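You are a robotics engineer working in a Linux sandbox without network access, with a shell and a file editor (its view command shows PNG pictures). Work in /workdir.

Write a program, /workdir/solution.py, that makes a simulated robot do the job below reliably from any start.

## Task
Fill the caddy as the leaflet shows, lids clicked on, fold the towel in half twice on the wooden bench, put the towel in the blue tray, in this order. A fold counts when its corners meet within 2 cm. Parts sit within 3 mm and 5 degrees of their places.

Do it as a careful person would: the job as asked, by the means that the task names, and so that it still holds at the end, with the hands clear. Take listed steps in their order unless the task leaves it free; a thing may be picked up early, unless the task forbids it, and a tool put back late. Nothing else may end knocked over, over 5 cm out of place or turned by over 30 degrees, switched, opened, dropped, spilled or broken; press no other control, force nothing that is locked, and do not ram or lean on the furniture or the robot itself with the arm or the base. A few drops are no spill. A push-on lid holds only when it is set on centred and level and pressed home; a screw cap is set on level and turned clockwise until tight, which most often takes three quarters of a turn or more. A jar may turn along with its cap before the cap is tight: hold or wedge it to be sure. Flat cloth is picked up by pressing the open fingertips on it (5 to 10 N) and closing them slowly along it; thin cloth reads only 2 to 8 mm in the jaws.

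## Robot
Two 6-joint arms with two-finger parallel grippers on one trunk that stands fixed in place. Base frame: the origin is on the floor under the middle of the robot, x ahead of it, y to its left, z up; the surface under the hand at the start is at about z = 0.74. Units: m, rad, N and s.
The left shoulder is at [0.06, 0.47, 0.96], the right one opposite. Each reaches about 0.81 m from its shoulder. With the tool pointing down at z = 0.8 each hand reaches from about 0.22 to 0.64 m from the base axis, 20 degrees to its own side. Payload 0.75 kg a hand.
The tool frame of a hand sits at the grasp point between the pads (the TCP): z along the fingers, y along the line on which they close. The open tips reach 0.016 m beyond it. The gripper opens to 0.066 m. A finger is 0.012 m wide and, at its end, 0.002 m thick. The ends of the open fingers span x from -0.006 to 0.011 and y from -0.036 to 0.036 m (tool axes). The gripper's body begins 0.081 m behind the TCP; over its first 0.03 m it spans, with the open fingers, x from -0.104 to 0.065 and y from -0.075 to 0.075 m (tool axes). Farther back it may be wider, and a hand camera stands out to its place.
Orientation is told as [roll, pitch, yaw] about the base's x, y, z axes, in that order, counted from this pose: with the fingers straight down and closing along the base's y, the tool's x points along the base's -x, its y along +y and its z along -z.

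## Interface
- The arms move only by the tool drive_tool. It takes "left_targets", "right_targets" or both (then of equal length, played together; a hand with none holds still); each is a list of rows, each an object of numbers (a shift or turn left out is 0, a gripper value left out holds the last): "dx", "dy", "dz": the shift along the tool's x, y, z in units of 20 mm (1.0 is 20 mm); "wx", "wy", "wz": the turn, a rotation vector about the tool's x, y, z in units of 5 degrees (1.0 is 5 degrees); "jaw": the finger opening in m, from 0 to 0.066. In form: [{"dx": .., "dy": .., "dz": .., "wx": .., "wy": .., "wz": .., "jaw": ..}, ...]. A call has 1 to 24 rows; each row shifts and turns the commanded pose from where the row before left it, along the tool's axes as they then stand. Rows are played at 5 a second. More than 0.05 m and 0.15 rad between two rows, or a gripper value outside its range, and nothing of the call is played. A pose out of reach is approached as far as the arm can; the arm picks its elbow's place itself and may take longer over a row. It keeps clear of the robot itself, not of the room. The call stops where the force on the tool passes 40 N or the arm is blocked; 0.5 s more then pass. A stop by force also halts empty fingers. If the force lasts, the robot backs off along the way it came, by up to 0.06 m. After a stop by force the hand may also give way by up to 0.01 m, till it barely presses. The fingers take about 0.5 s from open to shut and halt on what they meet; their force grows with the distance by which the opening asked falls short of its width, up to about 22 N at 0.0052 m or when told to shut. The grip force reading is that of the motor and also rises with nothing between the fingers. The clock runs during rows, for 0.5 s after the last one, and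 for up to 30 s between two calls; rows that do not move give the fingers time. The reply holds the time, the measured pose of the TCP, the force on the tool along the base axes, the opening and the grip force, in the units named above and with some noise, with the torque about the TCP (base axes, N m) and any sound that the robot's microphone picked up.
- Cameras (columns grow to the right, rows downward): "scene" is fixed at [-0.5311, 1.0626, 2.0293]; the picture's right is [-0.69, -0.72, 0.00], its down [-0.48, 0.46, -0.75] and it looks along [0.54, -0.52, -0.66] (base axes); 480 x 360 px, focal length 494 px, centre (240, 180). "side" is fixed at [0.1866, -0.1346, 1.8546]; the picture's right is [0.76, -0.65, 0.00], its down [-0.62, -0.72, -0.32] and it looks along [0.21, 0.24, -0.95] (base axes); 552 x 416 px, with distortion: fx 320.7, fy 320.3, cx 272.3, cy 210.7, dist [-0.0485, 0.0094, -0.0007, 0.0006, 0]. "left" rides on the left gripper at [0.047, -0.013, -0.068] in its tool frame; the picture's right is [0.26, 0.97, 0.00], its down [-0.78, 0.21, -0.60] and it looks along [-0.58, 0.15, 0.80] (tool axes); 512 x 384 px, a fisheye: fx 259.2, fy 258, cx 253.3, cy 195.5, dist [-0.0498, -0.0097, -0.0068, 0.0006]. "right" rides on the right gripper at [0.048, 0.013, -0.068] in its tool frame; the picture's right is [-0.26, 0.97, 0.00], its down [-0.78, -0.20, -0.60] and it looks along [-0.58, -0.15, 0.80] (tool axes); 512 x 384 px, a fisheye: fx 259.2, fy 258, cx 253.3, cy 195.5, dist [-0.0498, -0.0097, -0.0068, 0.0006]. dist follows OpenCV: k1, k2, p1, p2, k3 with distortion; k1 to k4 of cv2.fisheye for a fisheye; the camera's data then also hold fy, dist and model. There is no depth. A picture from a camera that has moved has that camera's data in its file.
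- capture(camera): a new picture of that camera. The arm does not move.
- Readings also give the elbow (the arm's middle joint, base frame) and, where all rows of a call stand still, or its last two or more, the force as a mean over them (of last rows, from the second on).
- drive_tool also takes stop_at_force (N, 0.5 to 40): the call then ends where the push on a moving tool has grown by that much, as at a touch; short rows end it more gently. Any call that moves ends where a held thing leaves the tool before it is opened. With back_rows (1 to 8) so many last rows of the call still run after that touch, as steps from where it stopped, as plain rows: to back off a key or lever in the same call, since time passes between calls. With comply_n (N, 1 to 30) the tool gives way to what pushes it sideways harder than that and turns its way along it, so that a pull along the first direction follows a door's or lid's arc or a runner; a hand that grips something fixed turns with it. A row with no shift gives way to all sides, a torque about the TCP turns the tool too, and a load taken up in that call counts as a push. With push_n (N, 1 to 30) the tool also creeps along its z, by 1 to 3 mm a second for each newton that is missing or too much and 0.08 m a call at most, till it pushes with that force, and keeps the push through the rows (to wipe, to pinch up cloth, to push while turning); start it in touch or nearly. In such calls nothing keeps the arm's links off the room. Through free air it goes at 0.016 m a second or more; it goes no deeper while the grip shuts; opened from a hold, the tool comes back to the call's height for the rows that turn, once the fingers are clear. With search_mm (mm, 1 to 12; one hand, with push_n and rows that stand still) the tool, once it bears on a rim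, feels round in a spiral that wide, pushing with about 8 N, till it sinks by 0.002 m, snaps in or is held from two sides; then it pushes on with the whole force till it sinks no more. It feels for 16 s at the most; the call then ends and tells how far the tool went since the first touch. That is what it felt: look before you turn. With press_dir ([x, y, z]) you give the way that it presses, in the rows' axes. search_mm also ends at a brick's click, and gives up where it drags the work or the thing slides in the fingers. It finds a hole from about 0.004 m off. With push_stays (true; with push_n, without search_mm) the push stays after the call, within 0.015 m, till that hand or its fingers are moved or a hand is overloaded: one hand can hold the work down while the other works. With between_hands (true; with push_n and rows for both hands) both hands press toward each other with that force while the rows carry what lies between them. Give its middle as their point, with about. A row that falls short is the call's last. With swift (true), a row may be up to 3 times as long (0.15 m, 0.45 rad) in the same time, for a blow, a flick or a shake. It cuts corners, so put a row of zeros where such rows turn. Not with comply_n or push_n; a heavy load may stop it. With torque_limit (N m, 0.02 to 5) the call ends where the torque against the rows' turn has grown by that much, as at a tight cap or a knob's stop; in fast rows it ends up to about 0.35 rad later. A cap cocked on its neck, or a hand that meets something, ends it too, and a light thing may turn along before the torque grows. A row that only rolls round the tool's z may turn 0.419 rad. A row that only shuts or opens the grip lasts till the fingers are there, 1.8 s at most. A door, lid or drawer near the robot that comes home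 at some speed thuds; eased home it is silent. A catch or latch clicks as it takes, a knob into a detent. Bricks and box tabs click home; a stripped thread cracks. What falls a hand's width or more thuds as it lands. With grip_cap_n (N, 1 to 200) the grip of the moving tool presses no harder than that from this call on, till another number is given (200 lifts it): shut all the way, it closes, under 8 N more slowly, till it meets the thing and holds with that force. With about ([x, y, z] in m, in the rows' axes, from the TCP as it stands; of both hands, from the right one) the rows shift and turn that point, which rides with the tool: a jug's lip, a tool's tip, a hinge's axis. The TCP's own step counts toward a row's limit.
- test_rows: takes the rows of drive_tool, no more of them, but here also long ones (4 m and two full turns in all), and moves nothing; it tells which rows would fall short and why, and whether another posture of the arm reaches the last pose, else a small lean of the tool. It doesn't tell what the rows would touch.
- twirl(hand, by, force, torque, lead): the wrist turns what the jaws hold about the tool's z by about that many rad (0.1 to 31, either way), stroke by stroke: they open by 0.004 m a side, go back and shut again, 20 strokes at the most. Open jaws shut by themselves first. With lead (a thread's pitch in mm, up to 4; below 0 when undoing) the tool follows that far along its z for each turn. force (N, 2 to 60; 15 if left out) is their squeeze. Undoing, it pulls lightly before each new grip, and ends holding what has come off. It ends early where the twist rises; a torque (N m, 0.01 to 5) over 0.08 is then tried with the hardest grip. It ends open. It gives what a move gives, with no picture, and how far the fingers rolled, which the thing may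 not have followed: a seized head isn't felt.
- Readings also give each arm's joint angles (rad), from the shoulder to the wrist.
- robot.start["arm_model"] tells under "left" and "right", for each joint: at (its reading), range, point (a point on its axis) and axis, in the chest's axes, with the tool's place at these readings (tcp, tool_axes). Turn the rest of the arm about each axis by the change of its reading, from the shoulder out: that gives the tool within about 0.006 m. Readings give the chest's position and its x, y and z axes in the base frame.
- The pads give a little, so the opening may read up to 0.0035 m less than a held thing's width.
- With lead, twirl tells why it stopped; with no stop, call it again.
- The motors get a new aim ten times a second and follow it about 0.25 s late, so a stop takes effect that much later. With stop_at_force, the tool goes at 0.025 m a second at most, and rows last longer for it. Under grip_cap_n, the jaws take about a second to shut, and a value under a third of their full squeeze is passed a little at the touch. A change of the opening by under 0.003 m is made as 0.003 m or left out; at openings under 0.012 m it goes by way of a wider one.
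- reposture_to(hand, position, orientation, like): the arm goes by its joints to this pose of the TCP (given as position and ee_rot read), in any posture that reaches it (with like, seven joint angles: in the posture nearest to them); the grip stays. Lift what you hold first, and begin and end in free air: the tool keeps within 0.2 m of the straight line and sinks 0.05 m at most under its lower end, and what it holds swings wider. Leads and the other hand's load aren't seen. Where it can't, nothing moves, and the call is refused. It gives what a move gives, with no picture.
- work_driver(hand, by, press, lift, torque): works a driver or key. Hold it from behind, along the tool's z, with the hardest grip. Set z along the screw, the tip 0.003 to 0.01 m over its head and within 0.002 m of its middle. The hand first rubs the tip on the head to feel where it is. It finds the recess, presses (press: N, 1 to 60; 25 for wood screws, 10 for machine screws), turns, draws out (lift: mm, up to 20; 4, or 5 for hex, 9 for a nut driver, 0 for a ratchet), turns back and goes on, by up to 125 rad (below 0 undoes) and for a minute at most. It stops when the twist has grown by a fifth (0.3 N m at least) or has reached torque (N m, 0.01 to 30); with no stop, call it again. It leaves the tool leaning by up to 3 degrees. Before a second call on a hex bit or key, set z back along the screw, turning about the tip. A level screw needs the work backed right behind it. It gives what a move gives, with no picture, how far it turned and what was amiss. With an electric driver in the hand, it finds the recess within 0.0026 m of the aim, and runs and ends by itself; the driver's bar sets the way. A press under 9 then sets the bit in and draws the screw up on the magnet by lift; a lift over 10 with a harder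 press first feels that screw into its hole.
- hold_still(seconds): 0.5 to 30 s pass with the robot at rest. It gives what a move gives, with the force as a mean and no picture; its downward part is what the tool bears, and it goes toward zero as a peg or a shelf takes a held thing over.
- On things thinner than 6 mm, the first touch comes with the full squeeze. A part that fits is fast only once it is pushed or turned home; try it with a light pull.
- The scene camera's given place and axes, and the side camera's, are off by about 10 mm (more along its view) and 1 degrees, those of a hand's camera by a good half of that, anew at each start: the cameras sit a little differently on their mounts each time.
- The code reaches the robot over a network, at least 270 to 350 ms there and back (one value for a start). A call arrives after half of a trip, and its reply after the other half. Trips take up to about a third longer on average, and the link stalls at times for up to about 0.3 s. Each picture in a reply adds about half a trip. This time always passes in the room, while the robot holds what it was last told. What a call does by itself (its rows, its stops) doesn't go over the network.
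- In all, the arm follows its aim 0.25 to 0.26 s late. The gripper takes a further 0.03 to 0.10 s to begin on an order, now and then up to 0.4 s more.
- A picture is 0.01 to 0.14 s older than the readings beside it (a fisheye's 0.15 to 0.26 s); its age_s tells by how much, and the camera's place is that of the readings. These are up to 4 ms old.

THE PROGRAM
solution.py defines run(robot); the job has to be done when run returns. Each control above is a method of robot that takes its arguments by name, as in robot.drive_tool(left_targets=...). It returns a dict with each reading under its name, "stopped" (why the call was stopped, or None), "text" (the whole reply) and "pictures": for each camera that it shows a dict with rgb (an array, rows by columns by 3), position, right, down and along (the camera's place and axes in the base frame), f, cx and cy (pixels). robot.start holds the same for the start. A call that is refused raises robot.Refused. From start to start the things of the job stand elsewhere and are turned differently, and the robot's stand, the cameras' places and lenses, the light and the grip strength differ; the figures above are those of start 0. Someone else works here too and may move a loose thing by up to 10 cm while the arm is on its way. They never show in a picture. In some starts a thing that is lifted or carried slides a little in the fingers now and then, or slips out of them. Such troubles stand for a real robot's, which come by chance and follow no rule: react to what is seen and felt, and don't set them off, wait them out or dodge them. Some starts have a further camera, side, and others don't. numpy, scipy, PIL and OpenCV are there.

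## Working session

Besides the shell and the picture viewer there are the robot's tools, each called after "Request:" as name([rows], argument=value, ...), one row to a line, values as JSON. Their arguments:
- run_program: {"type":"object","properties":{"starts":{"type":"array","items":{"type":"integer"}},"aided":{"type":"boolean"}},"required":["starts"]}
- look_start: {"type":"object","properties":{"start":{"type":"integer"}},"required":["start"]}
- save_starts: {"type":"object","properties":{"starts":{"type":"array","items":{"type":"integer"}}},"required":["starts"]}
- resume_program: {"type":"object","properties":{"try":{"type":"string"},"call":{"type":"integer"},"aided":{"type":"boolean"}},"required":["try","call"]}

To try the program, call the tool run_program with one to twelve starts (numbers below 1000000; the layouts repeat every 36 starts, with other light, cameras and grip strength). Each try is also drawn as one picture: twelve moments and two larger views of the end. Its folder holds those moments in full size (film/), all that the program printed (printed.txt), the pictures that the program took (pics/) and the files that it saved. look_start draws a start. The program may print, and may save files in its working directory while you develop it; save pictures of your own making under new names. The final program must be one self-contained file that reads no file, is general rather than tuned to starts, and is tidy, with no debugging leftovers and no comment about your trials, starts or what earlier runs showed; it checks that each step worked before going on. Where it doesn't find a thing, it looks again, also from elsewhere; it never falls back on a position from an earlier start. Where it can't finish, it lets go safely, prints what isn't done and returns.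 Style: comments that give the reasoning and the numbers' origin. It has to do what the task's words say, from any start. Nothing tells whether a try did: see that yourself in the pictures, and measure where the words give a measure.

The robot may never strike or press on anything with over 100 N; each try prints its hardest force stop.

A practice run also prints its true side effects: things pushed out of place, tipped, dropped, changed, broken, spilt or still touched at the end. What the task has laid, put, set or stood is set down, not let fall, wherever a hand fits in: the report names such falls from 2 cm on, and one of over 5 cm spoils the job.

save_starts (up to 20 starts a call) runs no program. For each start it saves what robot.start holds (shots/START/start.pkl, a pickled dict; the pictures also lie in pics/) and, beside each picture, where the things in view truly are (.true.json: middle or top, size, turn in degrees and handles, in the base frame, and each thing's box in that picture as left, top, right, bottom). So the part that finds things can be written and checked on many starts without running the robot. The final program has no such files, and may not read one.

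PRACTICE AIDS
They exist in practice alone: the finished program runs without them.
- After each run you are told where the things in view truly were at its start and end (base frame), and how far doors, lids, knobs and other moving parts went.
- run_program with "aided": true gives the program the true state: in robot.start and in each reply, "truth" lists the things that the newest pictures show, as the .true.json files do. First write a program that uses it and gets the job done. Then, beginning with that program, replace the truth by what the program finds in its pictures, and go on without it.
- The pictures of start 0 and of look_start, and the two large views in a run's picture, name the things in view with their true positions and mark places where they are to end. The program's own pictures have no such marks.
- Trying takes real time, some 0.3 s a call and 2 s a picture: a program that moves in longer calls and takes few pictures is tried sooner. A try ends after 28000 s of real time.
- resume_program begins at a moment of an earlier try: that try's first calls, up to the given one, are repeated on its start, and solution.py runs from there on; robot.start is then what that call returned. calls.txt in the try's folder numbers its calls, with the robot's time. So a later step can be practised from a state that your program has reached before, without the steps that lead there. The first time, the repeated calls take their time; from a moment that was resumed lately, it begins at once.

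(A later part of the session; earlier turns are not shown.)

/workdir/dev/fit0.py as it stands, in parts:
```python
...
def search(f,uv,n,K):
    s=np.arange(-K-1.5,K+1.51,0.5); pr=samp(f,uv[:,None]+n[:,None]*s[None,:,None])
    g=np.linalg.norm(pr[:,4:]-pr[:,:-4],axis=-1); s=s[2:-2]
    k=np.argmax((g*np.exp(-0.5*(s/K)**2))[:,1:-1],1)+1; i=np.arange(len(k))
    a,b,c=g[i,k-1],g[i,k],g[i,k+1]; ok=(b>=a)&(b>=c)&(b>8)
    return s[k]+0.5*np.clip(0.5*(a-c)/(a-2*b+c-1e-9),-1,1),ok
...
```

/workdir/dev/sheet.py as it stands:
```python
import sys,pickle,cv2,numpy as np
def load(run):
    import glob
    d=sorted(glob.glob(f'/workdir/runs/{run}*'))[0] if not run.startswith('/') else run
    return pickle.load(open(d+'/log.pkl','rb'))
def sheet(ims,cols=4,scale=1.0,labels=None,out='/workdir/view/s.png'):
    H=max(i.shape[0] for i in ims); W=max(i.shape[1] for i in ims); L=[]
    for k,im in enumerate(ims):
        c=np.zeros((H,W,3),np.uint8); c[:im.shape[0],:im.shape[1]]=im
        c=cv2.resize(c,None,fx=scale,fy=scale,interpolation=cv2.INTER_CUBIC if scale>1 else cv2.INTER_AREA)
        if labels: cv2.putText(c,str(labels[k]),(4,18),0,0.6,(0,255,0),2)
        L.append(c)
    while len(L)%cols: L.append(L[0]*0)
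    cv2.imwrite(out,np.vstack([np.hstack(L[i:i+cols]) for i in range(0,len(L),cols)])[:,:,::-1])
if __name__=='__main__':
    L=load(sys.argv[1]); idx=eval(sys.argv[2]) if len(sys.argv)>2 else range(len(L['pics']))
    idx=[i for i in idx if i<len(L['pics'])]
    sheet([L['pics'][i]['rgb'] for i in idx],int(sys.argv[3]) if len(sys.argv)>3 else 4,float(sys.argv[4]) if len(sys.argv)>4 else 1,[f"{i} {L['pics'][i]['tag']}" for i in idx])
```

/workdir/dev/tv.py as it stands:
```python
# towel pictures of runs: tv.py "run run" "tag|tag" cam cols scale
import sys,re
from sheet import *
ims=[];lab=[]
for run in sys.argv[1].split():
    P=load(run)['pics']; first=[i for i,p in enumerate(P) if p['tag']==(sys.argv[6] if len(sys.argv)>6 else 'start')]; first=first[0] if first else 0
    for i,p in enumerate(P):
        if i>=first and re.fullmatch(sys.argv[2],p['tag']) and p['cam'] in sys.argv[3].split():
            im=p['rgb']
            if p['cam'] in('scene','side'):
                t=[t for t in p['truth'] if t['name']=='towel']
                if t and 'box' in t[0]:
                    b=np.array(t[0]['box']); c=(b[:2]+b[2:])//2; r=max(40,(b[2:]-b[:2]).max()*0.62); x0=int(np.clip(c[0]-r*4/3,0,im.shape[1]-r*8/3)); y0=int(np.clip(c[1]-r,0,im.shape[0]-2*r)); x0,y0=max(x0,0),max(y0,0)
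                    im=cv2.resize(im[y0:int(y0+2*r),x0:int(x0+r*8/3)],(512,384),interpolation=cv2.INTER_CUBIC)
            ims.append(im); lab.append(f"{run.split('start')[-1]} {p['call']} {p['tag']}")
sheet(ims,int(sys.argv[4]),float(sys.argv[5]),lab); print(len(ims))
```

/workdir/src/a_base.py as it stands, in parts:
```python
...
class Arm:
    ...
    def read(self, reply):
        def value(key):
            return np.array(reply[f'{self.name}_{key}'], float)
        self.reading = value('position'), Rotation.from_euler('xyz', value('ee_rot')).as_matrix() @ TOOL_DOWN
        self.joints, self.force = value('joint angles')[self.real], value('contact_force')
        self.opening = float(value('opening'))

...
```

View /workdir/view/s.png

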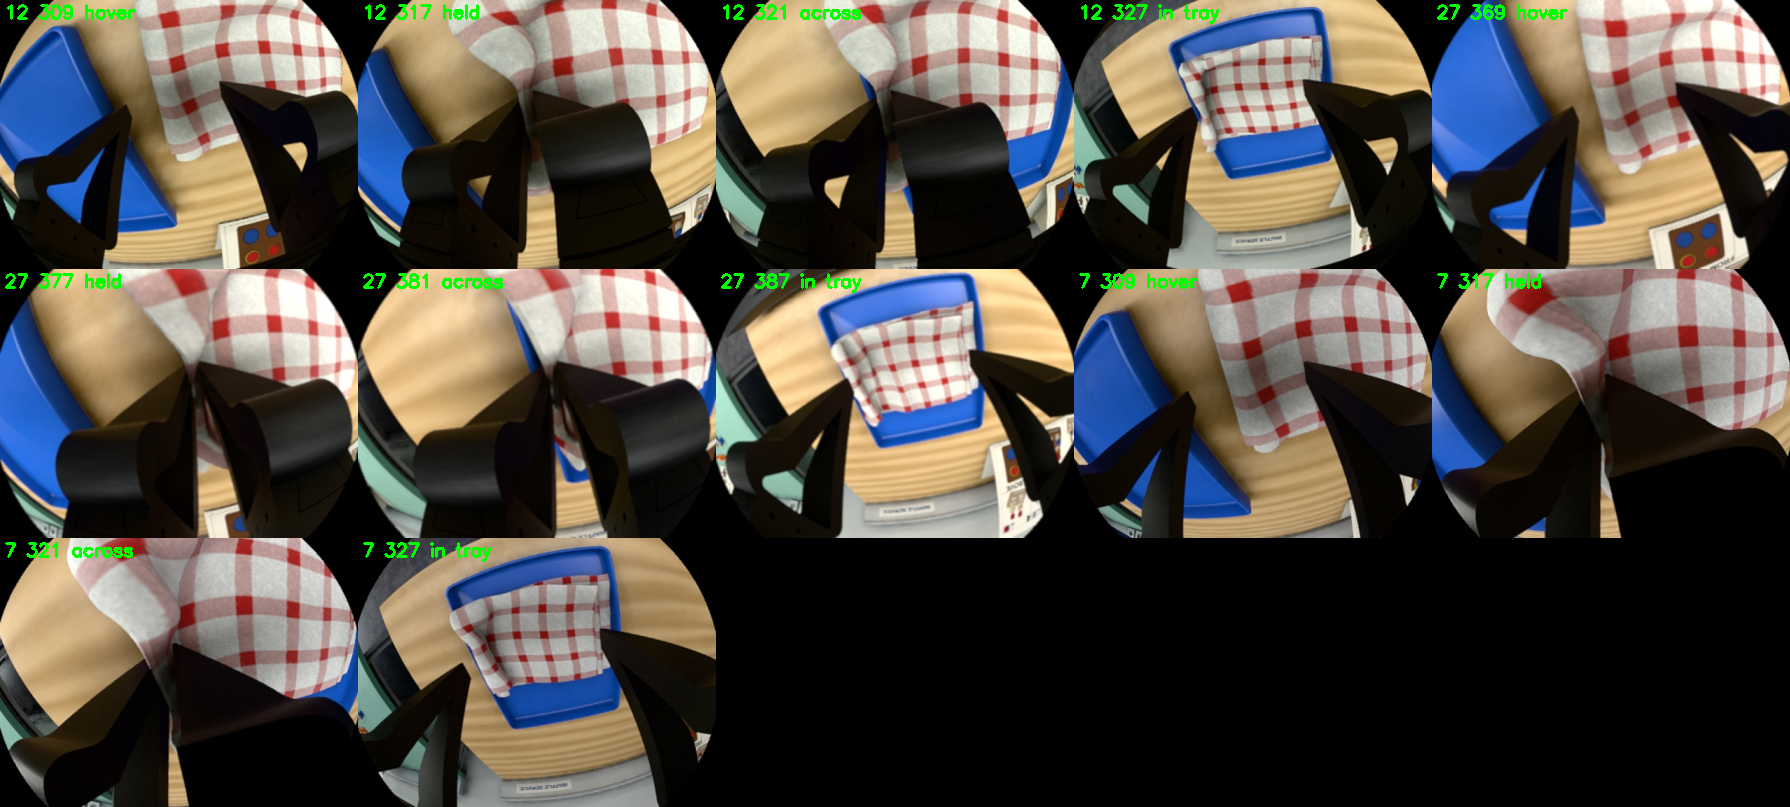

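```bash
cd /workdir/dev; python tv.py "036_start14 034_start25 036_start12" "low|laid|strip|held" "right" 6 0.6; grep -A12 "start corners" ../runs/036_start14/out.txt | cut -c1-200
```

```text
18
[228] start corners [[362, -243, 741], [679, -235, 741], [670, 226, 741], [353, 218, 743]] top 0.743 open 1.0 d01 317 d23 317 d03 461 d12 461 
towel shift [0. 0. 0.] 0.0
[237] t=405.8 touch l p=[0.5154 0.1923 0.7581] e=[ 1.7 -1.   2.6] eR=[-0.1 -0.3  0. ] F=[-7.8  5.6 10.3] jaw=0.0402
[237] t=405.8 touch r p=[ 0.5233 -0.1958  0.7579] e=[1.6 1.7 1.9] eR=[ 0.3 -0.6 -0.1] F=[6.1 2.3 9.4] jaw=0.0399
[239] t=411.9 shut l p=[0.5136 0.193  0.7581] e=[-0.1 -0.3  0. ] eR=[-0.3 -0.2 -0.1] F=[ 6.5 -5.7  3.9] jaw=0.0021
[239] t=411.9 shut r p=[ 0.5193 -0.1946  0.7576] e=[-2.4  2.9 -0.3] eR=[ 0.2  0.  -0.2] F=[1.7 2.2 3.4] jaw=0.0021
[244] laid corners [[458, -242, 741], [501, -242, 741], [513, 217, 742], [513, 209, 741]] top 0.774 open 0.5 d01 42 d23 8 d03 454 d12 459 
[250] fold 1 corners [[457, -246, 741], [500, -246, 741], [511, 213, 742], [511, 206, 741]] top 0.771 open 0.51 d01 42 d23 7 d03 455 d12 459 
edge -0.00949999999999998
[258] t=447.0 touch r p=[ 0.4244 -0.2123  0.7585] e=[1.8 1.2 2.5] eR=[ 0.2 -0.4 -0.1] F=[-2.2 -1.   9.9] jaw=0.0549
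[260] t=452.6 shut r p=[ 0.426  -0.1928  0.7582] e=[ 2.6 -6.8 -0.3] eR=[-0.2  0.2 -0.8] F=[-5.5 -8.  13.7] jaw=0.009
two jaw 0.0036
[262] held corners [[442, -236, 766], [466, -236, 756], [511, 208, 742], [511, 201, 741]] top 0.781 open 0.49 d01 26 d23 7 d03 443 d12 446 
```

View /workdir/view/s.png

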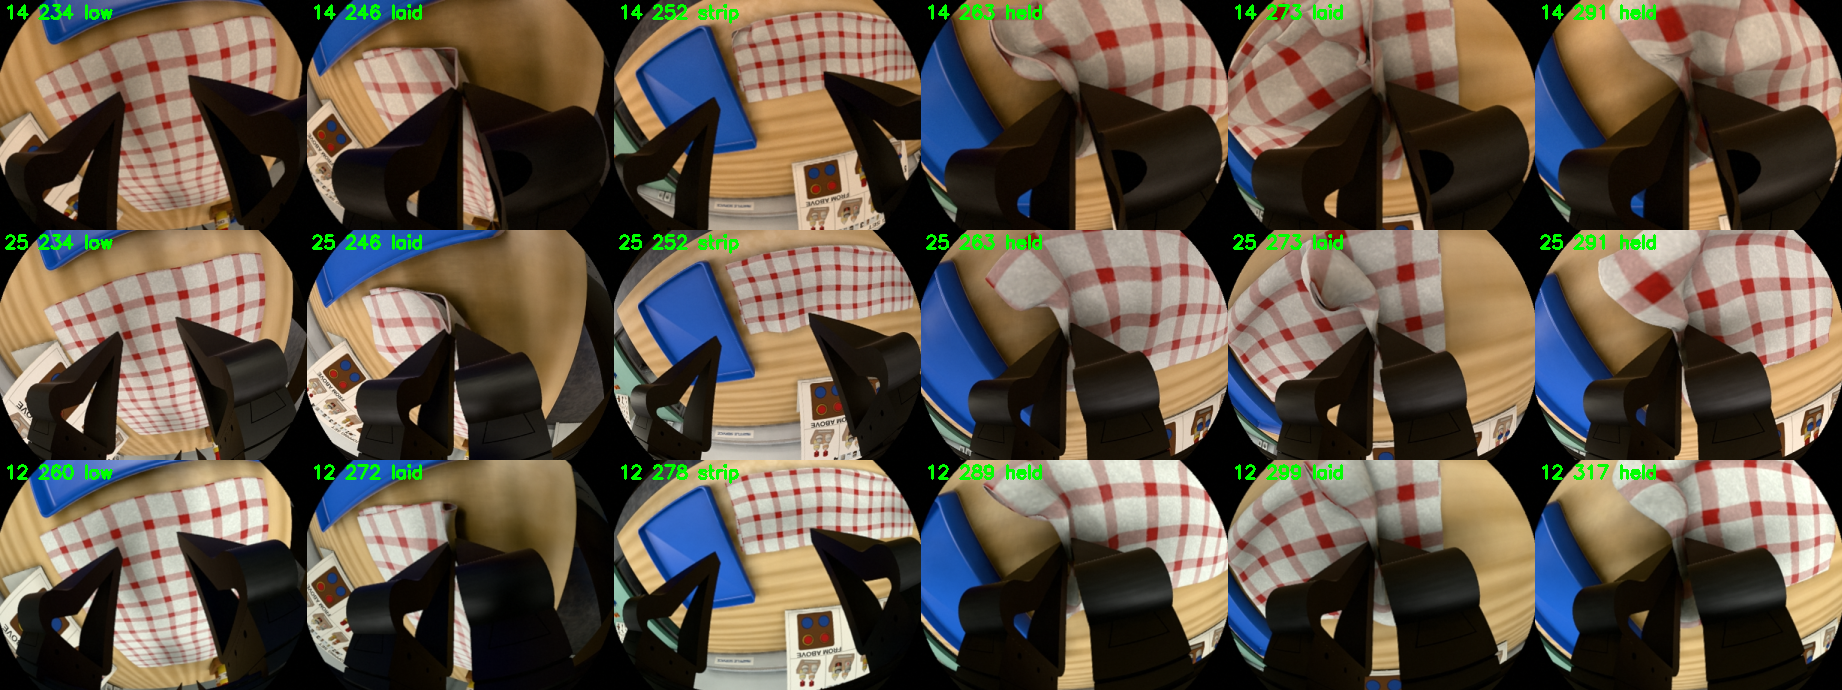

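```bash
cd /workdir/dev; python - <<'EOF'
from sheet import *
ims=[];lab=[]
for run,calls in (('036_start14',(245,246,252)),('036_start12',(271,272,278))):
    P=load(run)['pics']
    for p in P:
        if p['call'] in calls:
            im=p['rgb'][10:250,90:410] if p['tag']=='laid' else p['rgb'][10:190,170:410]
            ims.append(cv2.resize(im,(640,480),interpolation=cv2.INTER_CUBIC)); lab.append(f"{run[-2:]} {p['cam']} {p['tag']}")
sheet(ims,3,0.9,lab)
EOF
```

```text
(no output)
```

View /workdir/view/s.png

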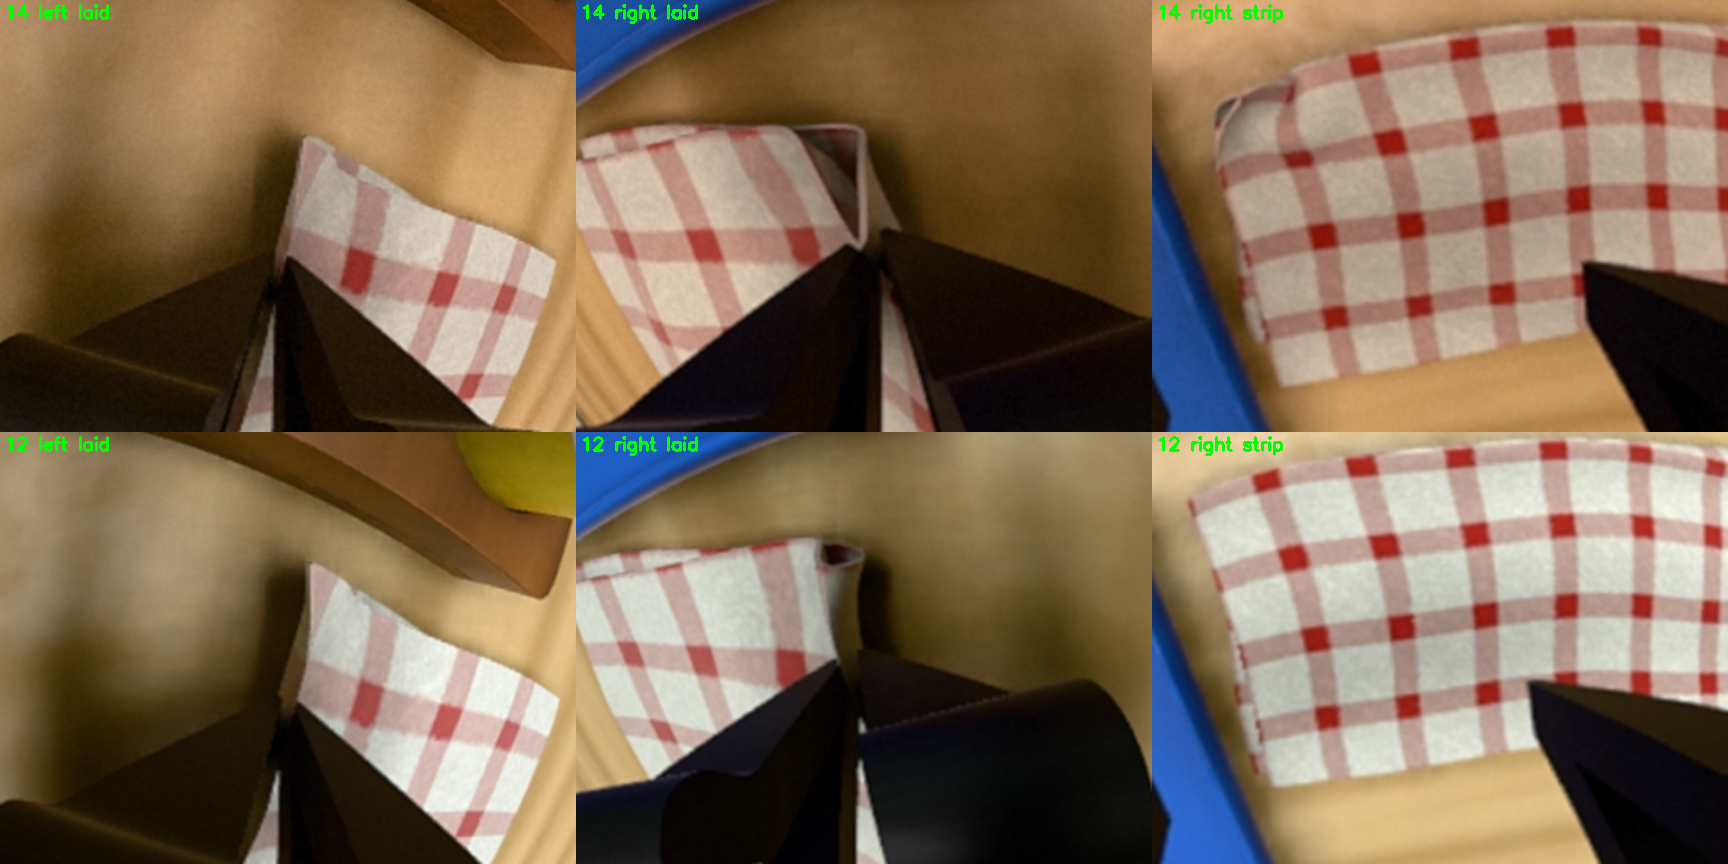

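```bash
cd /workdir/dev; cat > q24.py <<'EOF'
import sys,re,glob,numpy as np
num=lambda s:np.array([float(x) for x in s.split()])
for d in sorted(sum((glob.glob(f'/workdir/runs/{r}_*/out.txt') for r in sys.argv[1:]),[])):
    s=open(d).read()
    if 'fold 1 corners' not in s: continue
    s=s[s.rindex('start corners'):]; C=np.array(eval(re.search(r'corners (\[\[.*?\]\])',s)[1]))[:,:2]; F=np.array(eval(re.search(r'fold 1 corners (\[\[.*?\]\])',s)[1]))[:,:2]
    o=[]
    for h,a,b,sg in (('r',0,1,1),('l',3,2,-1)):
        p=num(re.search(r'shut '+h+r' p=\[(.*?)\]',s)[1])[:2]*1000+(np.array([0,4]) if h=='l' else 0); u=(C[b]-C[a])/np.linalg.norm(C[b]-C[a]); m=(C[a]+C[b])/2
        o.append(f"{h} along {(p-m)@u:5.1f} inset {sg*((p-m)@[-u[1],u[0]]):5.1f} -> {(F[b]-F[a]).tolist()}")
    print(d.split('/')[-2],*o)
EOF
python q24.py 022 034 036
```

```text
022_start21 r along   1.0 inset  38.1 -> [13, 6] l along   4.1 inset  28.8 -> [0, 7]
022_start26 r along  -3.9 inset  34.3 -> [11, 5] l along  -0.0 inset  27.9 -> [2, 6]
022_start27 r along  -0.7 inset  34.0 -> [12, 7] l along   3.5 inset  29.7 -> [3, 6]
022_start47 r along  -1.7 inset  40.9 -> [14, 8] l along   5.8 inset  28.9 -> [-1, 8]
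022_start61 r along  -3.0 inset  36.5 -> [12, 6] l along  -2.8 inset  23.8 -> [1, 6]
022_start64 r along  -3.8 inset  37.8 -> [9, 5] l along   1.4 inset  29.3 -> [0, 6]
034_start25 r along  -1.4 inset  38.6 -> [42, 2] l along  -4.1 inset  24.4 -> [3, 6]
034_start34 r along  -0.9 inset  39.4 -> [10, 6] l along  -1.2 inset  23.9 -> [1, 6]
036_start12 r along  -1.3 inset  38.3 -> [11, 5] l along  -1.2 inset  29.0 -> [1, 6]
036_start14 r along  -0.1 inset  44.4 -> [43, 0] l along   1.5 inset  25.0 -> [0, 7]
036_start19 r along  -2.2 inset  38.9 -> [11, 7] l along  -2.5 inset  29.6 -> [-2, 7]
036_start27 r along   0.0 inset  34.3 -> [10, 4] l along   2.1 inset  31.1 -> [4, 4]
036_start3 r along   2.5 inset  35.3 -> [13, 6] l along  -0.1 inset  31.6 -> [1, 7]
036_start31 r along   1.8 inset  36.7 -> [8, 7] l along  -0.5 inset  34.4 -> [3, 5]
036_start7 r along  -3.0 inset  34.9 -> [10, 5] l along   0.7 inset  30.7 -> [0, 5]
036_start8 r along  -1.5 inset  34.6 -> [11, 6] l along   2.1 inset  26.6 -> [1, 7]
```

```bash
cd /workdir; ls; ls dev src; wc -l src/*.py; cat dev/build.py; cat dev/sol_all.py; cat dev/x.py
```

```text
dev
pics
runs
shots
solution.py
src
start0
tab.py
view
dev:
__pycache__
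aid.py
build.py
c1.py
c2.py
cache
cal_0.pkl
cal_108.pkl
cal_36.pkl
cal_72.pkl
cam.py
cams005.pkl
cams_start.pkl
cl.py
cs.py
ed.py
f1.py
f2.py
fake.py
fit0.py
g1.py
g2.py
g3.py
g4.py
h1.py
h2.py
h_caddy_old.py
k1.py
k2.py
k3.pkl
k3.py
k4.py
kin.py
lay.py
lib0.py
m1.py
o.sh
o0
o1
p1.py
paints.pkl
plot.py
pp.py
ps.sh
q1.py
q10.py
q11.py
q12.py
q13.py
q14.py
q15.py
q16.py
q17.py
q18.py
q2.py
q20.py
q21.py
q22.py
q23.py
q24.py
q3.py
q4.py
q5.py
q6.py
q7.py
q8.py
q9.py
rp.py
sheet.py
sol_all.py
sol_parts.py
sol_probe.py
sol_towel.py
src_v1
t1.py
t2.py
t3.py
t4.py
t5.py
tv.py
v1.py
v2.py
v3.py
w1.py
w2.py
w3.py
w4.py
x.py

src:
a_base.py
b_calib.py
c_shapes.py
d_find.py
e_clothsee.py
f_cloth.py
g_towel.py
h_caddy.py
i_run.py
  515 src/a_base.py
  107 src/b_calib.py
  261 src/c_shapes.py
   70 src/d_find.py
  102 src/e_clothsee.py
  107 src/f_cloth.py
  186 src/g_towel.py
  507 src/h_caddy.py
   36 src/i_run.py
 1891 total
import glob,re,sys
s=''.join(open(f).read() for f in sorted(glob.glob('/workdir/src/[a-z]_*.py')))
s=''.join(l for l in s.splitlines(True) if not l.rstrip().endswith('#D'))
compile(s,'solution.py','exec'); open(sys.argv[1] if len(sys.argv)>1 else '/workdir/solution.py','w').write(s); print(len(s.splitlines()),'lines; longest',max(map(len,s.splitlines())))
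exec(open('/workdir/dev/x.py').read())
whole=run
def run(robot):
    sp=Spy(robot)
    try: whole(sp)
    finally: sp.save()
# experiment harness: final modules plus logging
import sys,os,glob,pickle; sys.path[:0]=['/workdir/dev']
import numpy as np
np.set_printoptions(precision=4, suppress=True, linewidth=200)
for f in sorted(glob.glob('/workdir/src/[a-z]_*.py')): exec(compile(open(f).read(),f,'exec'),globals())
def startno(): return int(os.getcwd().split('start')[-1].split('_')[0])
class Spy:
    def __init__(s,robot):
        s.r=robot; s.start=robot.start; s.Refused=robot.Refused; s.log=[]; s.pics=[]; s.last=robot.start; s.tag=''; s.truth=robot.start.get('truth')
        sys.stdout=open('out.txt','w',buffering=1)
    def __getattr__(s,name):
        def f(**kw):
            r=getattr(s.r,name)(**kw); s.log.append(dict(name=name,kw=kw,reply={k:v for k,v in r.items() if k!='pictures'})); s.truth=r.get('truth')
            if 'left_position' in r: s.last=r
            if name=='capture':
                p=dict(r['pictures'][kw['camera']]); p.update(cam=kw['camera'],tag=s.tag,truth=r.get('truth'),reading={k:v for k,v in s.last.items() if k not in('pictures','truth','text')},call=len(s.log)); s.pics.append(p)
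            if r.get('stopped'): print(f'[{len(s.log)}] STOPPED',r['stopped'])
            for l in r['text'].split('\n'):
                if 'heard' in l or 'short' in l: print(f'[{len(s.log)}]',l[:200])
            return r
        return f
    def save(s): pickle.dump(dict(start=s.start,log=s.log,pics=s.pics),open('log.pkl','wb'))
    def thing(s,name): return [t for t in s.truth or [] if t['name']==name]
def show(rig,arm,tag=''):
    print(f"[{len(rig.robot.log)}] t={rig.robot.last['t']} {tag} {arm.name[0]} p={arm.position} e={((arm.position-arm.goal[0])*1000).round(1)} eR={np.degrees(turn_of(arm.axes@arm.goal[1].T)).round(1)} F={arm.force} jaw={arm.opening}")
def log_towel(rig,tag,cam='scene'):
    sp=rig.robot; sp.tag=tag; sp.capture(camera=cam); t=sp.thing('towel')
    if not t: print(tag,'towel not seen'); return
    t=t[0]; C=np.array(t['own_corners']); d=lambda i,j:int(1000*np.linalg.norm(C[i]-C[j]))
    print(f'[{len(sp.log)}]',tag,'corners',(C*1000).round().astype(int).tolist(),'top',t['top_z'],'open',t['lies_open'],'d01',d(0,1),'d23',d(2,3),'d03',d(0,3),'d12',d(1,2),{k:v for k,v in t.items() if k not in('name','centre','corners','own_corners','top_z','lies_open','box')} or ''); return C
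def snap(rig,tag,*arms):
    C=log_towel(rig,tag)
    for a in arms: rig.look(a)
    return C
def tell(rig,tag,s,q,T=None):
    T=[t for t in (T or rig.robot.truth or []) if s.name in t['name'] and 'centre' in t]; txt=''
    if T:
        h=getattr(s,'height',0.03 if s.name=='caddy' else 0.265); c=s.world(UP*h/2); t=min(T,key=lambda t:np.linalg.norm(t['centre']-c))
        txt=f"err {((c-t['centre'])*1000).round(1)} true {t['centre']} tilt {t.get('tilt')}"+''.join(f' {k}={v}' for k,v in t.items() if k not in('name','centre','size','yaw','tilt','foot_top_z','box'))
    print(f'[{len(rig.robot.log)}] {tag} {s.name} q={q:.2f} tilt={np.degrees(s.axes[:2,2]).round(1)}',txt)
```

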